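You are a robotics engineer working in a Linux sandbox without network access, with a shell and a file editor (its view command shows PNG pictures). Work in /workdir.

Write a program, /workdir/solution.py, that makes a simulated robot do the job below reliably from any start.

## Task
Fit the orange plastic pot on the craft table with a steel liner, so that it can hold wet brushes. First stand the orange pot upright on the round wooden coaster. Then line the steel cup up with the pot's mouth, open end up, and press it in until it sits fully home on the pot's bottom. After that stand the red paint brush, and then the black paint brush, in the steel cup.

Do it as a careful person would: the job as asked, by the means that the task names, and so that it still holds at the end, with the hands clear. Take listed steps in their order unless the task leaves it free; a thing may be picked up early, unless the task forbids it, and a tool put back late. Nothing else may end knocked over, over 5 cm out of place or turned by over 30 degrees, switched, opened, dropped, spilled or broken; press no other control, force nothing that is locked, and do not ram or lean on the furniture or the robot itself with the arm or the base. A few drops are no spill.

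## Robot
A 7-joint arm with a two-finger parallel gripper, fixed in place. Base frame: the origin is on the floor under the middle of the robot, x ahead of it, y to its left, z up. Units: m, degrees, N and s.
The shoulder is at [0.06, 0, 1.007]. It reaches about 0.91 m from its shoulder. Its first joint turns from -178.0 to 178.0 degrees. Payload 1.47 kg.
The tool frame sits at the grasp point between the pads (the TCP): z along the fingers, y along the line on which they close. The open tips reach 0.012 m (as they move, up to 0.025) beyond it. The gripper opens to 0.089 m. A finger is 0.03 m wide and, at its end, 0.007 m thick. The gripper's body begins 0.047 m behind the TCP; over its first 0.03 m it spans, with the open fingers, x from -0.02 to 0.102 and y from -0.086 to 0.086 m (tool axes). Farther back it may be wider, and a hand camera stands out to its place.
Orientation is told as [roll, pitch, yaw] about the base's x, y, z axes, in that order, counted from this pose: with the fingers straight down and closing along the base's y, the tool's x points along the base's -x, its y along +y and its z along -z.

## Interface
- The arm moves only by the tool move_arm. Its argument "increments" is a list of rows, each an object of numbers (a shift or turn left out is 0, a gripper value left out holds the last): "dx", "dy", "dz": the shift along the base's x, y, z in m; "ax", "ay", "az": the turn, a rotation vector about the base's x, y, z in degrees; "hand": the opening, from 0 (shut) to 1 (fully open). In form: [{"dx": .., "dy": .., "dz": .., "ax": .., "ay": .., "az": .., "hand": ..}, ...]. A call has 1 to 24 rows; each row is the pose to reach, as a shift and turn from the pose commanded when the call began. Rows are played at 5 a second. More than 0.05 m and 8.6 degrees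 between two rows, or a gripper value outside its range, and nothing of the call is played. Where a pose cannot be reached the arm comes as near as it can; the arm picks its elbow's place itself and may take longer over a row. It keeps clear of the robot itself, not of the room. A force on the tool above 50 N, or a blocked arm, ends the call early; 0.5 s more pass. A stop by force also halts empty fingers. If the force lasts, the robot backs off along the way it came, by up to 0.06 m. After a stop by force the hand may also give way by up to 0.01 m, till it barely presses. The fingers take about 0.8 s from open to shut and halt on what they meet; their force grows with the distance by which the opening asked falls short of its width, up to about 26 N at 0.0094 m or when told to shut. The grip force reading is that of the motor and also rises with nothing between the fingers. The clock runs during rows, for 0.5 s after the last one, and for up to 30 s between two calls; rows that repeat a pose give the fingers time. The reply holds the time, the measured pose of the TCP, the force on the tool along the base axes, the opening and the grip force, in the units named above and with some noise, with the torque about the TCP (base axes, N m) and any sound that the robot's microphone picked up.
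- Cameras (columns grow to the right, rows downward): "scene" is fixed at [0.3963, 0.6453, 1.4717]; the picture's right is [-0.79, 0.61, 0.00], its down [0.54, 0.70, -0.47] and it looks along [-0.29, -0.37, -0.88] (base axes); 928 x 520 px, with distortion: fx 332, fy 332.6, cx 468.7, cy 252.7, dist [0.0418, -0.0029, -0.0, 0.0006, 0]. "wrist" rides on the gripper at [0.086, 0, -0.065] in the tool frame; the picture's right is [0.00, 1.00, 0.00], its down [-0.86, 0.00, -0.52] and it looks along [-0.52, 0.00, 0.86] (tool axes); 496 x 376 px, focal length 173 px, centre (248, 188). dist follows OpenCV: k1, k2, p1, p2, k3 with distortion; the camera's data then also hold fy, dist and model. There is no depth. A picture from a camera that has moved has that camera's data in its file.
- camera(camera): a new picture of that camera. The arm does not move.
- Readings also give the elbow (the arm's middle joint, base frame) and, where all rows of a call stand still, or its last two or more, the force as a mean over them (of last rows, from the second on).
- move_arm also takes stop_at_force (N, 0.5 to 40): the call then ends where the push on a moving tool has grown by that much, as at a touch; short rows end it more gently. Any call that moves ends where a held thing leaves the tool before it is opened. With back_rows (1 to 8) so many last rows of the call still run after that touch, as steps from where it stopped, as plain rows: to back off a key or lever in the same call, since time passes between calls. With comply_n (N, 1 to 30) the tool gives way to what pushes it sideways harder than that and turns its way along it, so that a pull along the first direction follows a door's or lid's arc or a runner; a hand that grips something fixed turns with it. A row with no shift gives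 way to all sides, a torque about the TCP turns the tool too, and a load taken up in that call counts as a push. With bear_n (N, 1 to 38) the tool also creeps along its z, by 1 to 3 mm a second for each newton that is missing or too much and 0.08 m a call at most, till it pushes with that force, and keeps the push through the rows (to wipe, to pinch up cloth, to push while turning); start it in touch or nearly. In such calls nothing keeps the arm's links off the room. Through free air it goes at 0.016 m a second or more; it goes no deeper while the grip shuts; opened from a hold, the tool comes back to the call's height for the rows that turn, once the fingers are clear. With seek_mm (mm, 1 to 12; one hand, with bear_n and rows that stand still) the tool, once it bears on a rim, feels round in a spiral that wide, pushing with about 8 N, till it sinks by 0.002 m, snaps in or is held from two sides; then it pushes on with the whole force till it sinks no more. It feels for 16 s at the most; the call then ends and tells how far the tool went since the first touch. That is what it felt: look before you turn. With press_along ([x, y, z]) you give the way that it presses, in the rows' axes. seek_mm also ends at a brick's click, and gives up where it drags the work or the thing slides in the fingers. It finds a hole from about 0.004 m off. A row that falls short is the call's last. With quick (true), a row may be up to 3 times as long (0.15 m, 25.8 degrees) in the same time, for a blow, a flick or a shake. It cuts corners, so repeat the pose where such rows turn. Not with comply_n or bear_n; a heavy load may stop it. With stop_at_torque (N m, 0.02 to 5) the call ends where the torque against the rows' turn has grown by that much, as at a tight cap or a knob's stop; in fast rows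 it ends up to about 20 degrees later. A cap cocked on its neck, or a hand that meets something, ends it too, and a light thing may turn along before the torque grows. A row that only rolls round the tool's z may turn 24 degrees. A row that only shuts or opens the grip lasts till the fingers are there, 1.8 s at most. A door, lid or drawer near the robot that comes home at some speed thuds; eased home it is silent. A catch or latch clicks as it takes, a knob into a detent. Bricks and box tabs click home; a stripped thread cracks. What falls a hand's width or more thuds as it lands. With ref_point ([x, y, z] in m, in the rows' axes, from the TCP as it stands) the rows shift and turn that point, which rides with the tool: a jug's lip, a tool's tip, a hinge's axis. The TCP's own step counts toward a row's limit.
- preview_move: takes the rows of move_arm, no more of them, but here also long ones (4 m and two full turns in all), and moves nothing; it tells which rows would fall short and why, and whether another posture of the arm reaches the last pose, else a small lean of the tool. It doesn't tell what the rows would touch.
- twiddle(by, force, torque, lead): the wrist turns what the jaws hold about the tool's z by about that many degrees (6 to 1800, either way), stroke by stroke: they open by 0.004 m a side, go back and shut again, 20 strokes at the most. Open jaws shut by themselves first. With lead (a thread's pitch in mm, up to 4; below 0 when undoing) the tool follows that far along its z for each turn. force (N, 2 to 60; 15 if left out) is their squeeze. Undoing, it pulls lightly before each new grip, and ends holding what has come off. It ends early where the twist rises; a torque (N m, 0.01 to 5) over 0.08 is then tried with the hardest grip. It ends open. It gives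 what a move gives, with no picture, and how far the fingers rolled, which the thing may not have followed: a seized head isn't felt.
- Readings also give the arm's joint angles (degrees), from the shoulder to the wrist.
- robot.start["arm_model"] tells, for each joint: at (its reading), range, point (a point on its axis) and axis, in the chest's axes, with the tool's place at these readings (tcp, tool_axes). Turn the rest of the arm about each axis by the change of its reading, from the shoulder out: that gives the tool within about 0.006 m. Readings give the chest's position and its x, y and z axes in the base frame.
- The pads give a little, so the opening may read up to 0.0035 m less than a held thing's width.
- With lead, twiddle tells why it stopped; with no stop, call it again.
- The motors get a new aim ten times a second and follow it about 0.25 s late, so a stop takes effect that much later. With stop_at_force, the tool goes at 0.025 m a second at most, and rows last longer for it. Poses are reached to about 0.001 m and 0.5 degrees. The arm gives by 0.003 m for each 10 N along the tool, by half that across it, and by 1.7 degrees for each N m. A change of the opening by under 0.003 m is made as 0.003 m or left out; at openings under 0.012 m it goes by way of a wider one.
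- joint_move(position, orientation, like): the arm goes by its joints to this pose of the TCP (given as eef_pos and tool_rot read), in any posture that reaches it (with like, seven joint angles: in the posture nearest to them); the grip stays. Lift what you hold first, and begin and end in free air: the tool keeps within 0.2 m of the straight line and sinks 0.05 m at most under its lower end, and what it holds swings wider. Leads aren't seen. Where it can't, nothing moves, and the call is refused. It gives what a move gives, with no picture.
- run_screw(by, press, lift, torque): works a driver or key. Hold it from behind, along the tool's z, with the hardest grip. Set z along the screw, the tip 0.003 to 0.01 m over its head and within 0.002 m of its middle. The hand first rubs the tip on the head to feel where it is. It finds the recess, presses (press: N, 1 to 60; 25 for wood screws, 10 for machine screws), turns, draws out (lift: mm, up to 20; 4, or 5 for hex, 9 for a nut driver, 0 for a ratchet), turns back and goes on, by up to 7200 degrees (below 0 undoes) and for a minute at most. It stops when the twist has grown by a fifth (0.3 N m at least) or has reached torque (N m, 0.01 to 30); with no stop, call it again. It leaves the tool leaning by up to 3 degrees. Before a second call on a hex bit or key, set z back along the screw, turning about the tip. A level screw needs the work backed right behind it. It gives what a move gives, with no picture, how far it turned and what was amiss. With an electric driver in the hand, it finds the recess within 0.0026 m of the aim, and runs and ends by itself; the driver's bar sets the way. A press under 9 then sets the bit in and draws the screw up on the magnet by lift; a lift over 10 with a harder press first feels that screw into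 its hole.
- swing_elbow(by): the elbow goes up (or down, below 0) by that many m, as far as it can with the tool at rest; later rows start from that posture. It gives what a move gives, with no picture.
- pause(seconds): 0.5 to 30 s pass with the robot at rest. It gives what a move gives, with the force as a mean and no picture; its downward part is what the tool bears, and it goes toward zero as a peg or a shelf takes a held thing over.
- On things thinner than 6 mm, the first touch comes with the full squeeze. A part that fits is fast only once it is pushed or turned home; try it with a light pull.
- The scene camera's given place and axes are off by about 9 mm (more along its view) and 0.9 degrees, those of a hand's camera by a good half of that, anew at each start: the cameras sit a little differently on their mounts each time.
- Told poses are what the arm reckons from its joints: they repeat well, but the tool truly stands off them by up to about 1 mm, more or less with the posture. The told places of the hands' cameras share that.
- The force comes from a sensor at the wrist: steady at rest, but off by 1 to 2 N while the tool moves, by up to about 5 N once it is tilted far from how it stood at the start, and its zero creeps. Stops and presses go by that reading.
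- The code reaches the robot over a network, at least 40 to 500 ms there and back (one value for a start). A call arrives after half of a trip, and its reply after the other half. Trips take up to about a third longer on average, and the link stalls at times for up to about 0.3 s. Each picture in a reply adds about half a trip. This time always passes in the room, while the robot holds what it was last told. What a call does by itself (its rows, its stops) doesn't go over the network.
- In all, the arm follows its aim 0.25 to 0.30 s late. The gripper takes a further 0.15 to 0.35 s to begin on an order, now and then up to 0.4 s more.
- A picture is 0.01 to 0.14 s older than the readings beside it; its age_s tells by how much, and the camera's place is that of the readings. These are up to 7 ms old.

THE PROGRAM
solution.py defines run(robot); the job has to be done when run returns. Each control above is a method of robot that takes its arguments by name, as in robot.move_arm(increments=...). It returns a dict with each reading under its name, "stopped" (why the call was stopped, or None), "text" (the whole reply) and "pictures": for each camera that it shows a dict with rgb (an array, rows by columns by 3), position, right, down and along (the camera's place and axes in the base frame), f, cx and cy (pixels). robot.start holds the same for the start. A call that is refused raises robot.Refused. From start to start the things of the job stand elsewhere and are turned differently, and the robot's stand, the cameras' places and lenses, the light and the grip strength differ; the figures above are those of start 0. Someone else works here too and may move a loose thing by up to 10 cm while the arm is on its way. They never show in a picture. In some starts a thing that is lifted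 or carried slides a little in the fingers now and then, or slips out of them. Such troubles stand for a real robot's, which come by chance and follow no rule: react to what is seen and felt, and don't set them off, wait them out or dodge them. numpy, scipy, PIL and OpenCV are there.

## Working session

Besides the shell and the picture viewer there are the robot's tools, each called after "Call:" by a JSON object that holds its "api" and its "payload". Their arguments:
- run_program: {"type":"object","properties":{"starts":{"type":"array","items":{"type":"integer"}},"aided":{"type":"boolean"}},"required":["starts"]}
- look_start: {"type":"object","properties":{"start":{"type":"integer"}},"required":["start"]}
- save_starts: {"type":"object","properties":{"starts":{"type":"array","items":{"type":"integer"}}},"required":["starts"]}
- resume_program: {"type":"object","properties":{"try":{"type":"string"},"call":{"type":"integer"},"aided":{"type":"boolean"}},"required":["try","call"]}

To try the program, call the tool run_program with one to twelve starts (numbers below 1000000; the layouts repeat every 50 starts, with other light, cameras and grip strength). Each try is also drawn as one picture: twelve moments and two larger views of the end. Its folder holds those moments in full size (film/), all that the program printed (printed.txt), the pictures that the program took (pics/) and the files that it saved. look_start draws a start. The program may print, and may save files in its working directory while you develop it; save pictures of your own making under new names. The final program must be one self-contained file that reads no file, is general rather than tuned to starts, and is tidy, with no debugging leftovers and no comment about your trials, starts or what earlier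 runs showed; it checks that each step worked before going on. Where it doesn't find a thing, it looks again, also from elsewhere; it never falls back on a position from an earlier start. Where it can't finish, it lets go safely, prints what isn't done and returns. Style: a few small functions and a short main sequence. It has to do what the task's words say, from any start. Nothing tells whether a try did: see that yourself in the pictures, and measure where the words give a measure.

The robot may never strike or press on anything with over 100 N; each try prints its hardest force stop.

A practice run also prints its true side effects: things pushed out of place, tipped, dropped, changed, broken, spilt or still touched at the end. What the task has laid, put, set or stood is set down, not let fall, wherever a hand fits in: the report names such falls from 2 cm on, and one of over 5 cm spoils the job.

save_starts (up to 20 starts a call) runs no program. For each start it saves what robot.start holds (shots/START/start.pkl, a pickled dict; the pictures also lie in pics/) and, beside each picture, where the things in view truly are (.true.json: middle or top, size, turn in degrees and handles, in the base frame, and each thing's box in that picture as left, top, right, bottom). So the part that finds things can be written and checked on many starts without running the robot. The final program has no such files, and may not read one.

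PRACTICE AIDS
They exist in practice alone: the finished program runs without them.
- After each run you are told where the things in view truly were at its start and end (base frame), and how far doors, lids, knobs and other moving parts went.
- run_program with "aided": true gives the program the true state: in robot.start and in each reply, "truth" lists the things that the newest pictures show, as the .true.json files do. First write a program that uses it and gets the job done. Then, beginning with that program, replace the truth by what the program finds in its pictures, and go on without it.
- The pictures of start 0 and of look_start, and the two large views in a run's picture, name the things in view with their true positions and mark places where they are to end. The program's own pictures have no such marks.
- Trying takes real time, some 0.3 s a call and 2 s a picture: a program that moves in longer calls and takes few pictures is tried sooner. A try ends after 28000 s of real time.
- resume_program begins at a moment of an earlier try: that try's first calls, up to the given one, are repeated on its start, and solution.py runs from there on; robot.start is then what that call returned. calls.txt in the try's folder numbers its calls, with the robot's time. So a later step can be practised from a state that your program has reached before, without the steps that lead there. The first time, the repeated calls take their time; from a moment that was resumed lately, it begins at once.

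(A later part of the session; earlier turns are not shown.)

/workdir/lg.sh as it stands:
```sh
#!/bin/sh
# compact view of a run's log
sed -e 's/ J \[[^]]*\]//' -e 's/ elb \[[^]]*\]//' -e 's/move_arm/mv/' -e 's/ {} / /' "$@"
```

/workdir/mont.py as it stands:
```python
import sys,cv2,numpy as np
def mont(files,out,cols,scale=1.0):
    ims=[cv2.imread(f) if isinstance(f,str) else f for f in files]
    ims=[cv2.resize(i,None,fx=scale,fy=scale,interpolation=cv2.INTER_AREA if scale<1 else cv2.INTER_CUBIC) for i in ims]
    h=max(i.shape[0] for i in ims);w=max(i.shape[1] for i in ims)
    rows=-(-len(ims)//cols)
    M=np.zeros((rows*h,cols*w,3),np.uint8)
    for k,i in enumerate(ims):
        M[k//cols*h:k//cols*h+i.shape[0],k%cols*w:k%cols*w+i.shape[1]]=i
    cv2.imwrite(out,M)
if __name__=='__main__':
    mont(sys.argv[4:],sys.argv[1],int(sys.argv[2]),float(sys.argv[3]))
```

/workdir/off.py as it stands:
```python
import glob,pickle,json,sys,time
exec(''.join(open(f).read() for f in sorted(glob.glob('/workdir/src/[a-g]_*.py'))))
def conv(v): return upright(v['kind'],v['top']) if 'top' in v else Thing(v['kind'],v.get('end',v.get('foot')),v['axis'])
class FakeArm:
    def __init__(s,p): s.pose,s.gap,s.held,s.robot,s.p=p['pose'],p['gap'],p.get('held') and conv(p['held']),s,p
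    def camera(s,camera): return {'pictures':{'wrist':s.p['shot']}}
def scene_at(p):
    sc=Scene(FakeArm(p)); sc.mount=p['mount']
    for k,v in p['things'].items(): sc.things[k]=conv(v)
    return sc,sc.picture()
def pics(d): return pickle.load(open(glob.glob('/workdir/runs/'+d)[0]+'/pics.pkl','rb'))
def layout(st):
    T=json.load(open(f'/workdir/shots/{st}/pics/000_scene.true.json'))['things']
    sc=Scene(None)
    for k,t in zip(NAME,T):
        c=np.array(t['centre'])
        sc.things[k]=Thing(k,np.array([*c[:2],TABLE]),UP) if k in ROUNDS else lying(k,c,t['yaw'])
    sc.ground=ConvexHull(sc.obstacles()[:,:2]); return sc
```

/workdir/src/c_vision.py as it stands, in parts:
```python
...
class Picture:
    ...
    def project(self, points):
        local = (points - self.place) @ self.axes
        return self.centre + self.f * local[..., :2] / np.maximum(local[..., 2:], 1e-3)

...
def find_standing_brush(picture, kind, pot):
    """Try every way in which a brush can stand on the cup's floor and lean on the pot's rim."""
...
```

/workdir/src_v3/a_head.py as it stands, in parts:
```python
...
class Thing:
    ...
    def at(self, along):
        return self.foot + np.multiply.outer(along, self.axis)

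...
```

Call:
{"api": "run_program", "payload": {"starts": [51,52,53,54,55,59,63,79,100,101,102,103], "aided": true}}

```text
start 51: the program ran to its end; ended at 413 s after 203 calls; force stops 0; side effects: none; picture: runs/024_start51/film.png
truly, at the start (base frame, m): pencil cup middle [0.349, 0.668, 0.788], turned 76.0 degrees; wooden coaster middle [0.528, 0.537, 0.746], turned 97.0 degrees; steel cup middle [0.628, 0.41, 0.778], turned 105.0 degrees; paint brush middle [0.564, 0.225, 0.745], turned -28.0 degrees; paint brush middle [0.284, 0.515, 0.745], turned -19.0 degrees
truly, at the end (base frame, m): pencil cup middle [0.53, 0.538, 0.8], turned 58.0 degrees; wooden coaster middle [0.528, 0.537, 0.746], turned 97.0 degrees; steel cup middle [0.529, 0.537, 0.794], turned -77.0 degrees; paint brush middle [0.556, 0.553, 0.848], turned 28.0 degrees; paint brush middle [0.543, 0.512, 0.86], turned -62.0 degrees
truly, parts that move: glue gun stand switch turns from -12 (shut) to 12 (open) degrees: -12 at the start, -12 to -12 on the way, -12 at the end; seal press ram slides from 0 (shut) to 60 (open) mm: 0 at the start, 0 to 0 on the way, 0 at the end; glue gun trigger slides from 0 (shut) to 12 (open) mm: -0 at the start, -0 to -0 on the way, -0 at the end; seal press lever turns from 0 (shut) to 34 (open) degrees: -0 at the start, -0 to -0 on the way, -0 at the end; seal press die slides from 0 (shut) to 24 (open) mm: -0 at the start, -0 to -0 on the way, -0 at the end; shavings drawer slides from 0 (shut) to 60 (open) mm: 0 at the start, 0 to 0 on the way, 0 at the end
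Trying to press the cup into the pot: the steel cup slipped out of the fingers.
Trying to stand the red brush in the cup: the red brush slipped out of the fingers.
Done.

start 52: the program ran to its end; ended at 198 s after 118 calls; force stops 0; side effects: none; picture: runs/024_start52/film.png
truly, at the start (base frame, m): pencil cup middle [0.276, 0.732, 0.788], turned 113.0 degrees; wooden coaster middle [0.477, 0.485, 0.746], turned -38.0 degrees; steel cup middle [0.58, 0.373, 0.778], turned -111.0 degrees; paint brush middle [0.325, 0.469, 0.745], turned 124.0 degrees; paint brush middle [0.17, 0.669, 0.745], turned -67.0 degrees
truly, at the end (base frame, m): pencil cup middle [0.478, 0.485, 0.8], turned 89.0 degrees; wooden coaster middle [0.477, 0.485, 0.746], turned -38.0 degrees; steel cup middle [0.478, 0.484, 0.794], turned -99.0 degrees; paint brush middle [0.453, 0.503, 0.848], turned 139.0 degrees; paint brush middle [0.486, 0.517, 0.855], turned 93.0 degrees
truly, parts that move: glue gun stand switch turns from -12 (shut) to 12 (open) degrees: -12 at the start, -12 to -12 on the way, -12 at the end; glue gun trigger slides from 0 (shut) to 12 (open) mm: -0 at the start, -0 to -0 on the way, -0 at the end
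Trying to stand the red brush in the cup: the fingers missed the red brush.
Done.

start 53: the program ran to its end; ended at 228 s after 142 calls; force stops 0; side effects: none; picture: runs/024_start53/film.png
truly, at the start (base frame, m): pencil cup middle [0.185, 0.782, 0.788], turned -72.0 degrees; wooden coaster middle [0.521, 0.598, 0.746], turned 13.0 degrees; steel cup middle [0.733, 0.402, 0.778], turned 121.0 degrees; paint brush middle [0.606, 0.216, 0.745], turned -6.0 degrees; paint brush middle [0.422, 0.692, 0.745], turned 65.0 degrees
truly, at the end (base frame, m): pencil cup middle [0.523, 0.6, 0.8], turned -101.0 degrees; wooden coaster middle [0.521, 0.598, 0.746], turned 13.0 degrees; steel cup middle [0.523, 0.599, 0.794], turned 144.0 degrees; paint brush middle [0.526, 0.63, 0.848], turned 89.0 degrees; paint brush middle [0.521, 0.568, 0.851], turned -74.0 degrees; award card middle [0.622, 0.707, 0.742], turned -41.0 degrees; award card middle [0.622, 0.707, 0.741], turned -43.0 degrees; award card middle [0.622, 0.707, 0.74], turned -45.0 degrees; greeting card middle [0.417, 0.87, 0.74], turned -47.0 degrees
truly, parts that move: glue gun stand switch turns from -12 (shut) to 12 (open) degrees: -12 at the start, -12 to -12 on the way, -12 at the end; seal press ram slides from 0 (shut) to 60 (open) mm: 0 at the start, 0 to 0 on the way, 0 at the end; seal press die slides from 0 (shut) to 24 (open) mm: -0 at the start, -0 to -0 on the way, -0 at the end; seal press lever turns from 0 (shut) to 34 (open) degrees: -0 at the start, -0 to -0 on the way, -0 at the end; glue gun trigger slides from 0 (shut) to 12 (open) mm: -0 at the start, -0 to -0 on the way, -0 at the end
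Trying to stand the red brush in the cup: the red brush is no longer in its place.
Done.

start 54: the program ran to its end; ended at 196 s after 111 calls; force stops 0; side effects: none; picture: runs/024_start54/film.png
truly, at the start (base frame, m): pencil cup middle [0.11, 0.747, 0.788], turned 32.0 degrees; wooden coaster middle [0.373, 0.581, 0.746], turned -7.0 degrees; steel cup middle [0.463, 0.38, 0.778], turned 105.0 degrees; paint brush middle [0.459, 0.244, 0.745], turned 137.0 degrees; paint brush middle [0.213, 0.548, 0.745], turned -30.0 degrees
truly, at the end (base frame, m): pencil cup middle [0.374, 0.582, 0.8], turned 8.0 degrees; wooden coaster middle [0.373, 0.581, 0.746], turned -7.0 degrees; steel cup middle [0.374, 0.582, 0.794], turned 122.0 degrees; paint brush middle [0.343, 0.583, 0.848], turned 179.0 degrees; paint brush middle [0.345, 0.569, 0.851], turned -177.0 degrees; award card middle [0.587, 0.672, 0.742], turned -41.0 degrees; award card middle [0.587, 0.672, 0.741], turned -43.0 degrees; award card middle [0.587, 0.672, 0.74], turned -45.0 degrees
truly, parts that move: glue gun stand switch turns from -12 (shut) to 12 (open) degrees: -12 at the start, -12 to -12 on the way, -12 at the end
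Done.

start 55: the program ran to its end; ended at 196 s after 107 calls; force stops 0; side effects: none; picture: runs/024_start55/film.png
truly, at the start (base frame, m): pencil cup middle [0.064, 0.711, 0.788], turned 37.0 degrees; wooden coaster middle [0.363, 0.538, 0.746], turned 66.0 degrees; steel cup middle [0.598, 0.304, 0.778], turned 79.0 degrees; paint brush middle [0.348, 0.28, 0.745], turned 136.0 degrees; paint brush middle [0.145, 0.644, 0.745], turned 54.0 degrees
truly, at the end (base frame, m): pencil cup middle [0.365, 0.539, 0.8], turned 8.0 degrees; wooden coaster middle [0.363, 0.538, 0.746], turned 66.0 degrees; steel cup middle [0.366, 0.538, 0.794], turned 112.0 degrees; paint brush middle [0.341, 0.558, 0.848], turned 144.0 degrees; paint brush middle [0.335, 0.548, 0.85], turned 144.0 degrees; award card middle [0.552, 0.636, 0.742], turned -41.0 degrees; award card middle [0.552, 0.636, 0.741], turned -43.0 degrees; award card middle [0.552, 0.636, 0.74], turned -45.0 degrees
truly, parts that move: glue gun stand switch turns from -12 (shut) to 12 (open) degrees: -12 at the start, -12 to -12 on the way, -12 at the end
Done.

start 59: the program ran to its end; ended at 242 s after 127 calls; force stops 0; side effects: none; picture: runs/024_start59/film.png
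truly, at the start (base frame, m): pencil cup middle [0.317, 0.692, 0.788], turned -129.0 degrees; wooden coaster middle [0.477, 0.635, 0.746], turned -22.0 degrees; steel cup middle [0.788, 0.323, 0.778], turned -8.0 degrees; paint brush middle [0.631, 0.437, 0.745], turned 70.0 degrees; paint brush middle [0.116, 0.748, 0.745], turned -115.0 degrees
truly, at the end (base frame, m): pencil cup middle [0.479, 0.637, 0.8], turned -149.0 degrees; wooden coaster middle [0.477, 0.635, 0.746], turned -22.0 degrees; steel cup middle [0.479, 0.636, 0.794], turned 27.0 degrees; paint brush middle [0.507, 0.65, 0.848], turned 23.0 degrees; paint brush middle [0.493, 0.61, 0.86], turned -63.0 degrees; greeting card middle [0.417, 0.87, 0.74], turned -47.0 degrees; award card middle [0.622, 0.707, 0.742], turned -41.0 degrees; award card middle [0.622, 0.707, 0.741], turned -43.0 degrees; award card middle [0.622, 0.707, 0.74], turned -45.0 degrees
truly, parts that move: glue gun stand switch turns from -12 (shut) to 12 (open) degrees: -12 at the start, -12 to -12 on the way, -12 at the end; glue gun trigger slides from 0 (shut) to 12 (open) mm: -0 at the start, -0 to -0 on the way, -0 at the end; seal press ram slides from 0 (shut) to 60 (open) mm: 0 at the start, 0 to 0 on the way, 0 at the end; shavings drawer slides from 0 (shut) to 60 (open) mm: 0 at the start, 0 to 0 on the way, 0 at the end; sharpener crank turns from 0 (shut) to 360 (open) degrees: -0 at the start, -0 to -0 on the way, -0 at the end; seal press lever turns from 0 (shut) to 34 (open) degrees: -0 at the start, -0 to -0 on the way, -0 at the end
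Trying to stand the pot on the coaster: the orange pot has moved.
Done.

start 63: the program ran to its end; ended at 193 s after 103 calls; force stops 0; side effects: none; picture: runs/024_start63/film.png
truly, at the start (base frame, m): pencil cup middle [0.252, 0.509, 0.788], turned 24.0 degrees; wooden coaster middle [0.429, 0.573, 0.746], turned -49.0 degrees; steel cup middle [0.62, 0.204, 0.778], turned 79.0 degrees; paint brush middle [0.485, 0.32, 0.745], turned -51.0 degrees; paint brush middle [0.124, 0.611, 0.745], turned -17.0 degrees
truly, at the end (base frame, m): pencil cup middle [0.432, 0.575, 0.8], turned 12.0 degrees; wooden coaster middle [0.429, 0.573, 0.746], turned -49.0 degrees; steel cup middle [0.432, 0.576, 0.794], turned 108.0 degrees; paint brush middle [0.447, 0.548, 0.848], turned -63.0 degrees; paint brush middle [0.458, 0.589, 0.86], turned 27.0 degrees; award card middle [0.587, 0.672, 0.742], turned -41.0 degrees; award card middle [0.587, 0.672, 0.741], turned -43.0 degrees; award card middle [0.587, 0.672, 0.74], turned -45.0 degrees
truly, parts that move: seal press ram slides from 0 (shut) to 60 (open) mm: 0 at the start, 0 to 0 on the way, 0 at the end
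Done.

start 79: the program ran to its end; ended at 181 s after 104 calls; force stops 0; side effects: none; picture: runs/024_start79/film.png
truly, at the start (base frame, m): pencil cup middle [0.259, 0.767, 0.788], turned 173.0 degrees; wooden coaster middle [0.414, 0.463, 0.746], turned -32.0 degrees; steel cup middle [0.535, 0.363, 0.778], turned -76.0 degrees; paint brush middle [0.622, 0.222, 0.745], turned -2.0 degrees; paint brush middle [0.198, 0.573, 0.745], turned 126.0 degrees
truly, at the end (base frame, m): pencil cup middle [0.414, 0.463, 0.8], turned 91.0 degrees; wooden coaster middle [0.414, 0.463, 0.746], turned -32.0 degrees; steel cup middle [0.414, 0.461, 0.794], turned -61.0 degrees; paint brush middle [0.413, 0.493, 0.848], turned 90.0 degrees; paint brush middle [0.425, 0.492, 0.851], turned 90.0 degrees
truly, parts that move: glue gun stand switch turns from -12 (shut) to 12 (open) degrees: -12 at the start, -12 to -12 on the way, -12 at the end; glue gun trigger slides from 0 (shut) to 12 (open) mm: -0 at the start, -0 to -0 on the way, -0 at the end
Done.

start 100: the program ran to its end; ended at 266 s after 146 calls; force stops 0; side effects: none; picture: runs/024_start100/film.png
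truly, at the start (base frame, m): pencil cup middle [0.194, 0.812, 0.788], turned -16.0 degrees; wooden coaster middle [0.571, 0.356, 0.746], turned -137.0 degrees; steel cup middle [0.564, 0.503, 0.778], turned -50.0 degrees; paint brush middle [0.393, 0.332, 0.745], turned 120.0 degrees; paint brush middle [0.138, 0.651, 0.745], turned -55.0 degrees
truly, at the end (base frame, m): pencil cup middle [0.573, 0.357, 0.8], turned -121.0 degrees; wooden coaster middle [0.571, 0.356, 0.746], turned -137.0 degrees; steel cup middle [0.572, 0.357, 0.794], turned -61.0 degrees; paint brush middle [0.56, 0.385, 0.849], turned 111.0 degrees; paint brush middle [0.57, 0.325, 0.852], turned -118.0 degrees
truly, parts that move: badge press ram slides from 0 (shut) to 50 (open) mm: 0 at the start, 0 to 0 on the way, 0 at the end; glue gun stand switch turns from -12 (shut) to 12 (open) degrees: -12 at the start, -12 to -12 on the way, -12 at the end; glue gun trigger slides from 0 (shut) to 12 (open) mm: -0 at the start, -0 to -0 on the way, -0 at the end; badge press lever turns from 0 (shut) to 47 (open) degrees: -0 at the start, -0 to -0 on the way, -0 at the end
Trying to stand the black brush in the cup: there is no way to set the black brush down.
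Done.

start 101: the program ran to its end; ended at 187 s after 101 calls; force stops 0; side effects: none; picture: runs/024_start101/film.png
truly, at the start (base frame, m): pencil cup middle [0.349, 0.668, 0.788], turned 76.0 degrees; wooden coaster middle [0.528, 0.537, 0.746], turned 97.0 degrees; steel cup middle [0.628, 0.41, 0.778], turned 105.0 degrees; paint brush middle [0.564, 0.225, 0.745], turned -28.0 degrees; paint brush middle [0.284, 0.515, 0.745], turned -19.0 degrees
truly, at the end (base frame, m): pencil cup middle [0.529, 0.538, 0.8], turned 57.0 degrees; wooden coaster middle [0.528, 0.537, 0.746], turned 97.0 degrees; steel cup middle [0.528, 0.537, 0.794], turned 120.0 degrees; paint brush middle [0.556, 0.525, 0.848], turned -25.0 degrees; paint brush middle [0.56, 0.537, 0.851], turned -23.0 degrees; award card middle [0.587, 0.672, 0.742], turned -41.0 degrees; award card middle [0.587, 0.672, 0.741], turned -43.0 degrees; award card middle [0.587, 0.672, 0.74], turned -45.0 degrees
truly, parts that move: seal press ram slides from 0 (shut) to 60 (open) mm: 0 at the start, 0 to 0 on the way, 0 at the end; glue gun trigger slides from 0 (shut) to 12 (open) mm: -0 at the start, -0 to -0 on the way, -0 at the end; glue gun stand switch turns from -12 (shut) to 12 (open) degrees: -12 at the start, -12 to -12 on the way, -12 at the end; seal press lever turns from 0 (shut) to 34 (open) degrees: -0 at the start, -0 to -0 on the way, -0 at the end; seal press die slides from 0 (shut) to 24 (open) mm: -0 at the start, -0 to -0 on the way, -0 at the end
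Done.

start 102: the program ran to its end; ended at 241 s after 132 calls; force stops 0; side effects: none; picture: runs/024_start102/film.png
truly, at the start (base frame, m): pencil cup middle [0.276, 0.732, 0.788], turned 113.0 degrees; wooden coaster middle [0.477, 0.485, 0.746], turned -38.0 degrees; steel cup middle [0.58, 0.373, 0.778], turned -111.0 degrees; paint brush middle [0.325, 0.469, 0.745], turned 124.0 degrees; paint brush middle [0.17, 0.669, 0.745], turned -67.0 degrees
truly, at the end (base frame, m): pencil cup middle [0.479, 0.486, 0.8], turned 89.0 degrees; wooden coaster middle [0.477, 0.485, 0.746], turned -38.0 degrees; steel cup middle [0.478, 0.486, 0.794], turned -98.0 degrees; paint brush middle [0.504, 0.468, 0.848], turned -30.0 degrees; paint brush middle [0.493, 0.512, 0.86], turned 61.0 degrees
truly, parts that move: glue gun stand switch turns from -12 (shut) to 12 (open) degrees: -12 at the start, -12 to -12 on the way, -12 at the end; glue gun trigger slides from 0 (shut) to 12 (open) mm: -0 at the start, -0 to -0 on the way, -0 at the end
Trying to stand the red brush in the cup: there is no way to set the red brush down.
Done.

start 103: the program ran to its end; ended at 220 s after 132 calls; force stops 0; side effects: none; picture: runs/024_start103/film.png
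truly, at the start (base frame, m): pencil cup middle [0.185, 0.782, 0.788], turned -72.0 degrees; wooden coaster middle [0.521, 0.598, 0.746], turned 13.0 degrees; steel cup middle [0.733, 0.402, 0.778], turned 121.0 degrees; paint brush middle [0.606, 0.216, 0.745], turned -6.0 degrees; paint brush middle [0.422, 0.692, 0.745], turned 65.0 degrees
truly, at the end (base frame, m): pencil cup middle [0.522, 0.598, 0.8], turned -101.0 degrees; wooden coaster middle [0.521, 0.598, 0.746], turned 13.0 degrees; steel cup middle [0.522, 0.597, 0.794], turned 143.0 degrees; paint brush middle [0.549, 0.612, 0.848], turned 27.0 degrees; paint brush middle [0.499, 0.576, 0.851], turned -159.0 degrees; award card middle [0.622, 0.707, 0.742], turned -41.0 degrees; award card middle [0.622, 0.707, 0.741], turned -43.0 degrees; award card middle [0.622, 0.707, 0.74], turned -45.0 degrees; wooden door plaque middle [0.829, 0.574, 0.746], turned 137.0 degrees
truly, parts that move: glue gun stand switch turns from -12 (shut) to 12 (open) degrees: -12 at the start, -12 to -12 on the way, -12 at the end; seal press ram slides from 0 (shut) to 60 (open) mm: 0 at the start, 0 to 0 on the way, 0 at the end; seal press lever turns from 0 (shut) to 34 (open) degrees: -0 at the start, -0 to -0 on the way, -0 at the end
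Done.
```

```bash
cd /workdir; for s in 100 102; do echo == $s; ./lg.sh runs/024_start$s/log.txt | grep -B16 -A14 "no way" | cut -c1-210; done; echo == 52; ./lg.sh runs/024_start52/log.txt | grep -B14 -A22 "missed" | cut -c1-170
```

```text
== 100
     spot black 1.00 [0.1374 0.6518 0.7453] r0.0 [ 0.57 -0.82  0.  ] err 1.0
90 mv 3 t 176.2 [0.1617, 0.6166, 0.7871] gap 0.0276 F [0.2, 0.2, -0.3]  
91 mv 14 {'stop_at_force': 3} t 179.7 [0.1598, 0.6203, 0.7671] gap 0.0276 F [-0.1, 0.3, 0.6] stopped in row 13: the force on the tool changed by as much as was asked; the commanded pose now lies on the row's li
92 mv 1 t 181.3 [0.16, 0.6207, 0.7687] gap 0.0108 F [-0.1, 0.5, 2.1]  
93 mv 5 t 183.3 [0.1598, 0.6209, 0.7969] gap 0.0108 F [0.2, 0.5, -0.4]  
94 mv 2 t 184.5 [0.1598, 0.6208, 0.7991] gap 0.0108 F [0.1, 0.4, -0.2]  
95 PICTURE 21
     near hand paint brush [ 0.0335 -0.0001  0.0294] off [-0.3  0.6 -0.4] tilt 31 want 90
96 preview would fall short: row 11, 12, 13 (row 11: the arm is stretched; short by 0.036 m and 253.0 degrees; another posture of the arm reaches the last pose)
97 preview would fall short: row 11 (row 11: the arm is stretched; short by 0.045 m and 297.0 degrees; another posture of the arm reaches the last pose)
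98 preview would fall short: row 11, 12, 13 (row 11: the arm is stretched; short by 0.037 m and 264.0 degrees; another posture of the arm reaches the last pose)
99 preview would fall short: row 11, 12, 13 (row 11: the arm is stretched; short by 0.037 m and 264.0 degrees; another posture of the arm reaches the last pose)
100 preview would fall short: row 11 (row 11: the arm is stretched; short by 0.046 m and 300.0 degrees; another posture of the arm reaches the last pose)
101 preview would fall short: row 10, 11, 12, 13 (row 10: joint 7 at its end (1 is at the shoulder); short by 0.005 m and 28.0 degrees; another posture of the arm reaches the last pose)
102 preview would fall short: row 10, 11, 12, 13 (row 10: joint 7 at its end (1 is at the shoulder); short by 0.005 m and 30.0 degrees; another posture of the arm reaches the last pose)
103 preview would fall short: row 10, 11, 12, 13 (row 10: joint 7 at its end (1 is at the shoulder); short by 0.004 m and 30.0 degrees; another posture of the arm reaches the last pose)
>>> Trying to stand the black brush in the cup: there is no way to set the black brush down.
104 mv 4 t 190.7 [0.1601, 0.6201, 0.808] gap 0.0108 F [-0.2, 0.2, -0.6]  
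105 mv 19 {'stop_at_force': 2.5} t 194.1 [0.1604, 0.6205, 0.7687] gap 0.0108 F [0.4, 0.2, 0.3] stopped in row 12: the force on the tool changed by as much as was asked; the commanded pose now lies on the row's 
106 mv 1 t 195.5 [0.1604, 0.6205, 0.7687] gap 0.0307 F [0.3, 0.0, 0.3]  
107 mv 4 t 197.4 [0.1655, 0.6124, 0.868] gap 0.0307 F [0.0, 0.0, 0.2]  
108 mv 1 t 199.5 [0.1656, 0.6125, 0.8679] gap 0.0883 F [0.1, 0.0, 0.1]  
109 mv 6 t 202.4 [0.1658, 0.6127, 1.0397] gap 0.0883 F [0.1, 0.2, -0.4]  
110 joint_move 0 t 205.1 [0.4639, 0.2816, 1.0399] gap 0.0883 F [0.4, -0.4, -0.2]  
111 PICTURE 22
     spot pot 0.74 [0.5722 0.3575 0.7995] r40.6  err 1.0
     spot coaster 0.74 [0.5704 0.3564 0.746 ] r54.6  err 0.7
     spot cup 0.69 [0.5722 0.3575 0.7935] r0.0  err 0.6
     spot red 0.98 [0.5593 0.3873 0.8485] r0.0 [-0.1   0.41  0.9 ] err 2.2
112 joint_move 0 t 208.1 [0.1252, 0.5602, 1.0402] gap 0.0883 F [0.8, 0.2, -0.4]  
113 PICTURE 23
== 102
62 PICTURE 15
     spot red 1.00 [0.3238 0.469  0.7453] r0.0 [-0.56  0.83  0.  ] err 1.2
63 mv 3 t 119.5 [0.2956, 0.5101, 0.7869] gap 0.0281 F [0.1, 0.1, -0.2]  
64 mv 13 {'stop_at_force': 3} t 122.8 [0.2997, 0.505, 0.7688] gap 0.0281 F [0.0, -0.1, 0.6] stopped in row 12: the force on the tool changed by as much as was asked; the commanded pose now lies on the row's lin
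65 mv 1 t 124.5 [0.2996, 0.5051, 0.769] gap 0.0125 F [0.2, 0.4, 0.5]  
66 mv 5 t 126.3 [0.2994, 0.5046, 0.7985] gap 0.0125 F [0.3, 0.1, -0.3]  
67 PICTURE 16
     near hand paint brush [ 0.0335 -0.      0.0371] off [ 0.7 -0.  -0. ] tilt 0 want 90
68 preview would fall short: row 12, 13 (row 12: the arm would meet the robot's body; short by 0.004 m and 92.0 degrees; another posture of the arm reaches the last pose)
69 preview would fall short: row 12, 13 (row 12: the arm is stretched; short by 0.012 m and 238.0 degrees; another posture of the arm reaches the last pose)
70 preview would fall short: row 10, 11, 12, 13 (row 10: joint 7 at its end (1 is at the shoulder); short by 0.01 m and 66.0 degrees; another posture of the arm reaches the last pose)
71 preview would fall short: row 10, 11, 12, 13 (row 10: the arm would meet the robot's body; short by 0.016 m and 86.0 degrees; another posture of the arm reaches the last pose)
72 preview would fall short: row 11, 12, 13 (row 11: the arm is stretched; short by 0.041 m and 260.0 degrees; another posture of the arm reaches the last pose)
73 preview would fall short: row 11, 12, 13 (row 11: the arm would meet the robot's body; short by 0.009 m and 81.0 degrees; another posture of the arm reaches the last pose)
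74 preview would fall short: row 10, 11, 12, 13 (row 10: the arm would meet the robot's body; short by 0.011 m and 65.0 degrees; another posture of the arm reaches the last pose)
75 preview would fall short: row 11, 12, 13 (row 11: the arm would meet the robot's body; short by 0.016 m and 89.0 degrees; another posture of the arm reaches the last pose)
>>> Trying to stand the red brush in the cup: there is no way to set the red brush down.
76 mv 4 t 131.6 [0.2993, 0.5055, 0.8087] gap 0.0125 F [0.5, 0.4, -0.1]  
77 mv 19 {'stop_at_force': 2.5} t 134.9 [0.2996, 0.5062, 0.7688] gap 0.0125 F [0.3, 0.1, 0.9] stopped in row 13: the force on the tool changed by as much as was asked; the commanded pose now lies on the row's l
78 mv 1 t 136.6 [0.2995, 0.5061, 0.7687] gap 0.0324 F [0.3, 0.4, 0.0]  
79 mv 4 t 138.2 [0.2897, 0.52, 0.8668] gap 0.0324 F [0.3, 0.1, 0.1]  
80 mv 1 t 140.2 [0.2898, 0.5201, 0.866] gap 0.0889 F [0.4, 0.2, 0.0]  
81 mv 6 t 142.2 [0.2897, 0.5195, 1.0413] gap 0.0889 F [0.2, 0.2, -0.2]  
82 joint_move 0 t 145.8 [0.3923, 0.3858, 1.0405] gap 0.0889 F [0.0, -0.4, -0.4]  
83 PICTURE 17
     spot pot 0.85 [0.4781 0.4865 0.7995] r40.8  err 1.0
     spot coaster 0.84 [0.475  0.4825 0.746 ] r52.2  err 3.2
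     spot cup 1.00 [0.4781 0.4865 0.7935] r0.0  err 1.6
84 mv 7 t 149.0 [0.2781, 0.3893, 1.0404] gap 0.0889 F [0.3, -0.6, -0.1]  
85 PICTURE 18
     spot red 1.00 [0.3234 0.4699 0.7453] r0.0 [-0.56  0.83  0.  ] err 1.6
== 52
     spot cup 1.00 [0.4773 0.484  0.7935] r0.0  err 0.3
57 mv 7 t 95.2 [0.2811, 0.3855, 1.0408] gap 0.0889 F [-0.2, -0.5, -0.1]  
58 PICTURE 14
     spot red 0.92 [0.3231 0.4685 0.7453] r0.0 [-0.56  0.83  0.  ] err 2.0
59 preview every row is in reach
>>> carry red (0.135, 20, 0, 180) [  0.53 -18.49  60.4  -42.64] [  0.57 -54.92  75.09 117.83]
60 mv 1 t 97.5 [0.2812, 0.3857, 1.0408] gap 0.0281 F [0.1, -0.5, -0.1]  
61 mv 16 t 101.3 [0.2885, 0.5182, 0.8149] gap 0.0281 F [-0.1, -0.2, 0.9]  
62 PICTURE 15
     spot red 0.97 [0.3248 0.4677 0.7453] r0.0 [-0.56  0.83  0.  ] err 1.3
63 mv 3 t 102.7 [0.2972, 0.5092, 0.7871] gap 0.0281 F [0.0, -0.2, 1.0]  
64 mv 13 {'stop_at_force': 3} t 105.9 [0.3004, 0.5038, 0.7687] gap 0.0281 F [-0.2, -0.8, 1.8] stopped in row 13: the force on the tool changed by as much as was asked; th
65 mv 1 t 107.3 [0.3004, 0.5038, 0.7687] gap 0.0 F [0.0, -0.4, 0.9]  
66 mv 1 t 108.7 [0.3004, 0.5039, 0.7687] gap 0.0289 F [0.0, -0.4, 1.2]  
>>> Trying to stand the red brush in the cup: the fingers missed the red brush.
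67 mv 4 t 110.2 [0.2905, 0.5183, 0.8658] gap 0.0289 F [0.0, -0.4, 0.9]  
68 mv 1 t 112.0 [0.2907, 0.5182, 0.8657] gap 0.0889 F [0.0, -0.5, 0.9]  
69 mv 7 t 114.1 [0.2908, 0.5177, 1.0412] gap 0.0889 F [-0.2, -0.1, 1.0]  
70 joint_move 0 t 116.2 [0.3917, 0.3833, 1.0413] gap 0.0889 F [-0.4, -0.2, 0.3]  
71 PICTURE 16
     spot pot 0.85 [0.477  0.4838 0.7995] r40.8  err 1.6
     spot coaster 0.73 [0.4753 0.4806 0.746 ] r52.3  err 4.7
     spot cup 1.00 [0.477  0.4838 0.7935] r0.0  err 0.3
72 mv 7 t 118.6 [0.2784, 0.3883, 1.0402] gap 0.0889 F [0.1, -0.6, 0.0]  
73 PICTURE 17
     spot red 0.96 [0.3711 0.3987 0.7453] r0.0 [-0.56  0.83  0.  ] err 1.6
74 preview every row is in reach
>>> carry red (0.135, 10, 0, 0) [  0.46 -13.25  43.44 124.85] [ 0.46 94.59 57.   30.74]
75 mv 1 t 120.9 [0.2785, 0.3884, 1.0403] gap 0.0277 F [0.0, -0.5, 0.0]  
76 mv 22 t 126.0 [0.3443, 0.4378, 0.816] gap 0.0277 F [-0.3, 0.1, 0.8]  
77 PICTURE 18
     spot red 1.00 [0.3714 0.3993 0.7453] r0.0 [-0.56  0.83  0.  ] err 0.9
78 mv 3 t 127.3 [0.3481, 0.435, 0.7875] gap 0.0277 F [-0.4, -0.1, 0.8]  
79 mv 14 {'stop_at_force': 3} t 130.5 [0.3498, 0.4316, 0.7675] gap 0.0281 F [-0.1, -0.2, 1.1] stopped in row 13: the force on the tool changed by as much as was asked; th
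80 mv 1 t 131.9 [0.3498, 0.4316, 0.7682] gap 0.011 F [0.3, 0.0, 2.6]  
81 mv 5 t 133.5 [0.35, 0.4311, 0.7976] gap 0.011 F [0.1, -0.4, 0.5]  
82 PICTURE 19
```

```bash
cd /workdir && ./lg.sh runs/024_start51/log.txt | grep -E ">>>|spot|left the" | cut -c1-130 | sed -n 22,110p; wc -l solution.py; diff <(cat src/[a-g]_*.py dev/log.py) solution.py && echo same
```

```text
37 mv 14 t 76.1 [0.5718, 0.4331, 0.8934] gap 0.0028 F [0.2, 0.1, -0.2] stopped in row 5: the held thing left the tool; the command
>>> Trying to press the cup into the pot: the steel cup slipped out of the fingers.
     spot pot 1.00 [0.5277 0.5352 0.7995] r40.1  err 1.5
     spot coaster 0.87 [0.5262 0.5358 0.746 ] r54.6  err 2.2
     spot cup 0.95 [0.7142 0.4435 0.7715] r0.0 [0.81 0.58 0.09] err 1.6
     spot cup 0.95 [0.7143 0.444  0.7715] r0.0 [0.8  0.59 0.09] err 1.0
>>> carry cup (0.0375, -30, 0, 180) [ 0.6   2.79 21.8  -4.39] [  0.49 -49.1   37.41 106.08]
>>> lower cup True -0.6 [  0.49 -49.53  37.64 106.8 ] [65.1, 38.5, -26.8, 107.4, -24.9, 29.0, 91.8]
     spot pot 1.00 [0.5278 0.5352 0.7995] r40.0  err 1.4
     spot coaster 0.85 [0.5265 0.5361 0.746 ] r55.0  err 1.8
     spot cup 0.94 [0.5564 0.3376 0.7715] r0.0 [ 0.86 -0.49  0.09] err 3.8
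     spot cup 0.95 [0.5564 0.3372 0.7715] r0.0 [ 0.86 -0.49  0.09] err 4.1
>>> carry cup (0.051, 25, 0, 180) [ 0.59 21.39 72.32 45.86] [   0.61   58.27   82.06 -126.43]
>>> lower cup True 2.1 [   0.61   58.31   82.17 -126.46] [0.4, 67.4, 31.7, 63.6, 30.7, 71.4, -117.0]
     spot pot 1.00 [0.5281 0.5354 0.7995] r40.1  err 1.1
     spot coaster 0.91 [0.5265 0.5361 0.746 ] r54.6  err 1.7
     spot cup 1.00 [0.596  0.3806 0.7775] r34.6  err 1.1
     spot cup 1.00 [0.5965 0.3817 0.7775] r35.0  err 0.8
     spot pot 1.00 [0.5286 0.5366 0.7995] r40.0  err 0.8
>>> lower cup True 3.8 [ 0.6   0.   54.75 -0.  ] [45.3, 46.7, 5.7, 68.0, -4.9, 55.7, 2.0]
     spot pot 0.98 [0.528  0.5361 0.7995] r40.1  err 1.0
>>> press 3 15 True -0.4 [0.1, 0.6, 0.5]
     spot pot 0.87 [0.5291 0.5365 0.7995] r40.6  err 1.7
     spot coaster 0.85 [0.5269 0.5361 0.746 ] r54.9  err 1.4
     spot cup 1.00 [0.5291 0.5365 0.7935] r0.0  err 0.5
     spot red 1.00 [0.5621 0.2248 0.7453] r0.0 [ 0.88 -0.47  0.  ] err 1.9
>>> carry red (0.135, 20, 0, 180) [ 0.56 14.84 67.16 36.  ] [  0.58 -68.64  51.88  96.34]
     spot red 0.99 [0.564  0.2254 0.7453] r0.0 [ 0.88 -0.47  0.  ] err 0.4
125 mv 24 t 256.2 [0.6076, 0.2652, 0.8461] gap 0.0 F [-0.1, -0.1, -0.2] stopped in row 5: the held thing left the tool; the comman
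>>> Trying to stand the red brush in the cup: the red brush slipped out of the fingers.
     spot pot 0.89 [0.5291 0.537  0.7995] r40.6  err 1.3
     spot coaster 0.83 [0.5265 0.5357 0.746 ] r54.2  err 2.0
     spot cup 1.00 [0.5291 0.537  0.7935] r0.0  err 0.1
     spot red 1.00 [0.5801 0.2424 0.7453] r0.0 [ 0.92 -0.38  0.  ] err 2.0
>>> carry red (0.135, 20, 0, 180) [ 0.59 13.2  73.1  34.07] [  0.58 -68.59  51.92  96.28]
     spot red 0.98 [0.582  0.2429 0.7453] r0.0 [ 0.92 -0.38  0.  ] err 0.1
>>> lower red True 3.6 [  0.58 -68.51  52.14  95.86] [49.2, 46.2, 16.9, 76.3, -79.1, 59.4, 97.3]
     spot pot 0.89 [0.529  0.5368 0.7995] r40.6  err 1.6
     spot coaster 0.80 [0.5271 0.5361 0.746 ] r54.8  err 1.3
     spot cup 0.76 [0.529  0.5368 0.7935] r0.0  err 0.2
     spot red 0.96 [0.5578 0.5523 0.8489] r0.0 [0.38 0.17 0.91] err 1.8
     spot black 0.94 [0.2821 0.5137 0.7453] r0.0 [ 0.94 -0.34  0.  ] err 2.3
>>> carry black (0.135, 10, 0, 0) [   0.5    14.09   44.54 -110.84] [  0.56 -85.01  71.26 -45.55]
     spot black 0.94 [0.283  0.5143 0.7453] r0.0 [ 0.94 -0.34  0.  ] err 1.2
>>> lower black True 3.1 [  0.56 -85.09  71.33 -45.36] [53.0, 46.7, 17.8, 84.8, -94.3, 79.6, -46.1]
     spot pot 0.82 [0.5291 0.5367 0.7995] r40.6  err 1.6
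     spot coaster 0.85 [0.5268 0.5356 0.746 ] r54.3  err 1.9
     spot cup 0.80 [0.5291 0.5367 0.7935] r0.0  err 0.3
     spot red 0.94 [0.5575 0.5526 0.8486] r0.0 [0.38 0.18 0.91] err 1.6
     spot black None  
     spot black None  
     spot black None  
     spot black None  
     spot black None  
     spot black None  
     spot black 0.62 [0.5506 0.5111 0.8564] r0.0 [-0.01 -0.18  0.98] err 7.6
     spot black None  
     spot black None  
     spot black None  
     spot black None  
     spot black None  
     spot black None  
     spot black None  
>>> Done.
1311 solution.py
same
```

```bash
cd /workdir && for s in 100 102; do echo == $s; grep -B24 "no way" runs/024_start$s/log.txt | grep -v "preview would" | sed -e 's/ F \[[^]]*\]//' | cut -c1-190;  grep ">>> carry" runs/024_start$s/log.txt; done; python3 - <<'EOF'
exec(open('/workdir/off.py').read())
from mont import mont
P=pics('024_start51'); ims=[]
for i in range(len(P)-14,len(P)-8):
    sc,pic=scene_at(P[i]); s=find_standing_brush(pic,'black',sc['pot'])
    u=np.int32(pic.project(sc['pot'].top)); im=cv2.copyMakeBorder(np.uint8(pic.rgb[:,:,::-1]*255),90,90,90,90,0)
    for a in (.11,.145,.17,.2): cv2.circle(im,tuple(np.int32(pic.project(s.thing.at(a)))+90),1,(0,255,0),1)
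    c=im[u[1]:u[1]+180,u[0]:u[0]+180].copy(); cv2.putText(c,'%d %.2f'%(i,s.score),(3,12),0,.4,(0,255,0)); ims.append(c)
mont(ims,'m1.png',3,2.5)
EOF
```

```text
== 100
84 joint_move 0 {} t 167.4 [0.136, 0.5544, 1.0412] gap 0.0888 J [80.5, -4.4, 1.6, 121.4, 0.3, 33.0, -0.1] elb [0.0631, 0.0302, 1.3031]  
85 PICTURE 19
     spot black 0.99 [0.1371 0.6522 0.7453] r0.0 [ 0.57 -0.82  0.  ] err 1.5
86 preview every row is in reach
>>> carry black (0.135, 10, 0, 0) [  0.52  11.78  37.38 -54.51] [ 0.51 86.56 66.4  53.92]
87 move_arm 1 {} t 170.7 [0.1365, 0.5545, 1.0407] gap 0.0276 J [80.6, -4.3, 1.5, 121.3, 0.3, 33.0, -0.1] elb [0.0642, 0.0301, 1.303]  
88 move_arm 12 {} t 174.2 [0.1637, 0.613, 0.8162] gap 0.0276 J [72.4, 34.5, 7.2, 97.2, 4.8, 41.8, -50.2] elb [0.117, 0.2011, 1.2189]  
89 PICTURE 20
     spot black 1.00 [0.1374 0.6518 0.7453] r0.0 [ 0.57 -0.82  0.  ] err 1.0
90 move_arm 3 {} t 176.2 [0.1617, 0.6166, 0.7871] gap 0.0276 J [73.9, 37.9, 5.8, 96.7, 5.8, 38.8, -51.0] elb [0.116, 0.2139, 1.206]  
91 move_arm 14 {'stop_at_force': 3} t 179.7 [0.1598, 0.6203, 0.7671] gap 0.0276 J [74.0, 40.6, 6.0, 95.8, 5.5, 36.9, -50.8] elb [0.1179, 0.2231, 1.1948] stopped in row 13: the force on the t
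92 move_arm 1 {} t 181.3 [0.16, 0.6207, 0.7687] gap 0.0108 J [74.0, 40.5, 6.0, 95.8, 5.5, 36.9, -50.8] elb [0.1181, 0.2231, 1.1961]  
93 move_arm 5 {} t 183.3 [0.1598, 0.6209, 0.7969] gap 0.0108 J [73.8, 37.5, 6.3, 95.5, 5.2, 40.3, -50.2] elb [0.1161, 0.213, 1.2079]  
94 move_arm 2 {} t 184.5 [0.1598, 0.6208, 0.7991] gap 0.0108 J [73.8, 37.3, 6.3, 95.6, 5.2, 40.4, -50.1] elb [0.1159, 0.2119, 1.209]  
95 PICTURE 21
     near hand paint brush [ 0.0335 -0.0001  0.0294] off [-0.3  0.6 -0.4] tilt 31 want 90
>>> Trying to stand the black brush in the cup: there is no way to set the black brush down.
>>> carry red (0.135, 20, 0, 0) [  0.45 -23.8   49.08 134.51] [  0.52 -63.69  60.4  -63.05]
>>> carry black (0.135, 10, 0, 0) [  0.52  11.78  37.38 -54.51] [ 0.51 86.56 66.4  53.92]
>>> carry black (0.135, 20, 0, 0) [  0.5   31.    28.74 -72.39] [ 0.57 65.74 77.56 66.21]
== 102
     spot cup 1.00 [0.4781 0.4863 0.7935] r0.0  err 1.3
57 move_arm 7 {} t 108.5 [0.2817, 0.3838, 1.0405] gap 0.0889 J [54.2, -27.7, 5.5, 142.7, 4.4, 34.9, -3.2] elb [0.0031, -0.07, 1.2911]  
58 PICTURE 14
     spot red 0.99 [0.3238 0.4688 0.7453] r0.0 [-0.56  0.83  0.  ] err 1.3
59 preview every row is in reach
>>> carry red (0.135, 20, 0, 0) [  0.53 -18.5   60.44 137.28] [  0.52 -67.85  72.64 -34.83]
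60 move_arm 1 {} t 111.8 [0.2819, 0.3838, 1.0405] gap 0.0281 J [54.2, -27.7, 5.5, 142.7, 4.4, 34.9, -3.2] elb [0.0031, -0.07, 1.2911]  
61 move_arm 24 {} t 117.6 [0.2898, 0.5196, 0.816] gap 0.0281 J [61.0, 38.8, 14.4, 87.8, -26.1, 69.7, 141.5] elb [0.157, 0.202, 1.203]  
62 PICTURE 15
     spot red 1.00 [0.3238 0.469  0.7453] r0.0 [-0.56  0.83  0.  ] err 1.2
63 move_arm 3 {} t 119.5 [0.2956, 0.5101, 0.7869] gap 0.0281 J [60.4, 40.1, 13.6, 90.7, -27.1, 65.5, 142.2] elb [0.1621, 0.204, 1.1979]  
64 move_arm 13 {'stop_at_force': 3} t 122.8 [0.2997, 0.505, 0.7688] gap 0.0281 J [60.1, 41.3, 12.9, 91.8, -27.5, 63.2, 142.9] elb [0.1648, 0.2069, 1.1931] stopped in row 12: the force on the
65 move_arm 1 {} t 124.5 [0.2996, 0.5051, 0.769] gap 0.0125 J [60.1, 41.3, 12.9, 91.8, -27.5, 63.2, 142.9] elb [0.1648, 0.2069, 1.1931]  
66 move_arm 5 {} t 126.3 [0.2994, 0.5046, 0.7985] gap 0.0125 J [59.9, 38.3, 13.4, 91.6, -26.4, 66.1, 141.6] elb [0.16, 0.1981, 1.2052]  
67 PICTURE 16
     near hand paint brush [ 0.0335 -0.      0.0371] off [ 0.7 -0.  -0. ] tilt 0 want 90
>>> Trying to stand the red brush in the cup: there is no way to set the red brush down.
>>> carry red (0.135, 20, 0, 0) [  0.53 -18.5   60.44 137.28] [  0.52 -67.85  72.64 -34.83]
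>>> carry red (0.135, 20, 0, 180) [  0.53 -18.38  60.69 -42.54] [  0.57 -54.82  75.34 117.57]
>>> carry black (0.135, 10, 0, 0) [  0.54   9.57  37.53 -42.88] [  0.56 -81.86  81.02 -57.75]Traceback (most recent call last):
  File "<stdin>", line 5, in <module>
  File "<string>", line 10, in scene_at
  File "<string>", line 787, in picture
AttributeError: 'FakeArm' object has no attribute 'order'
```

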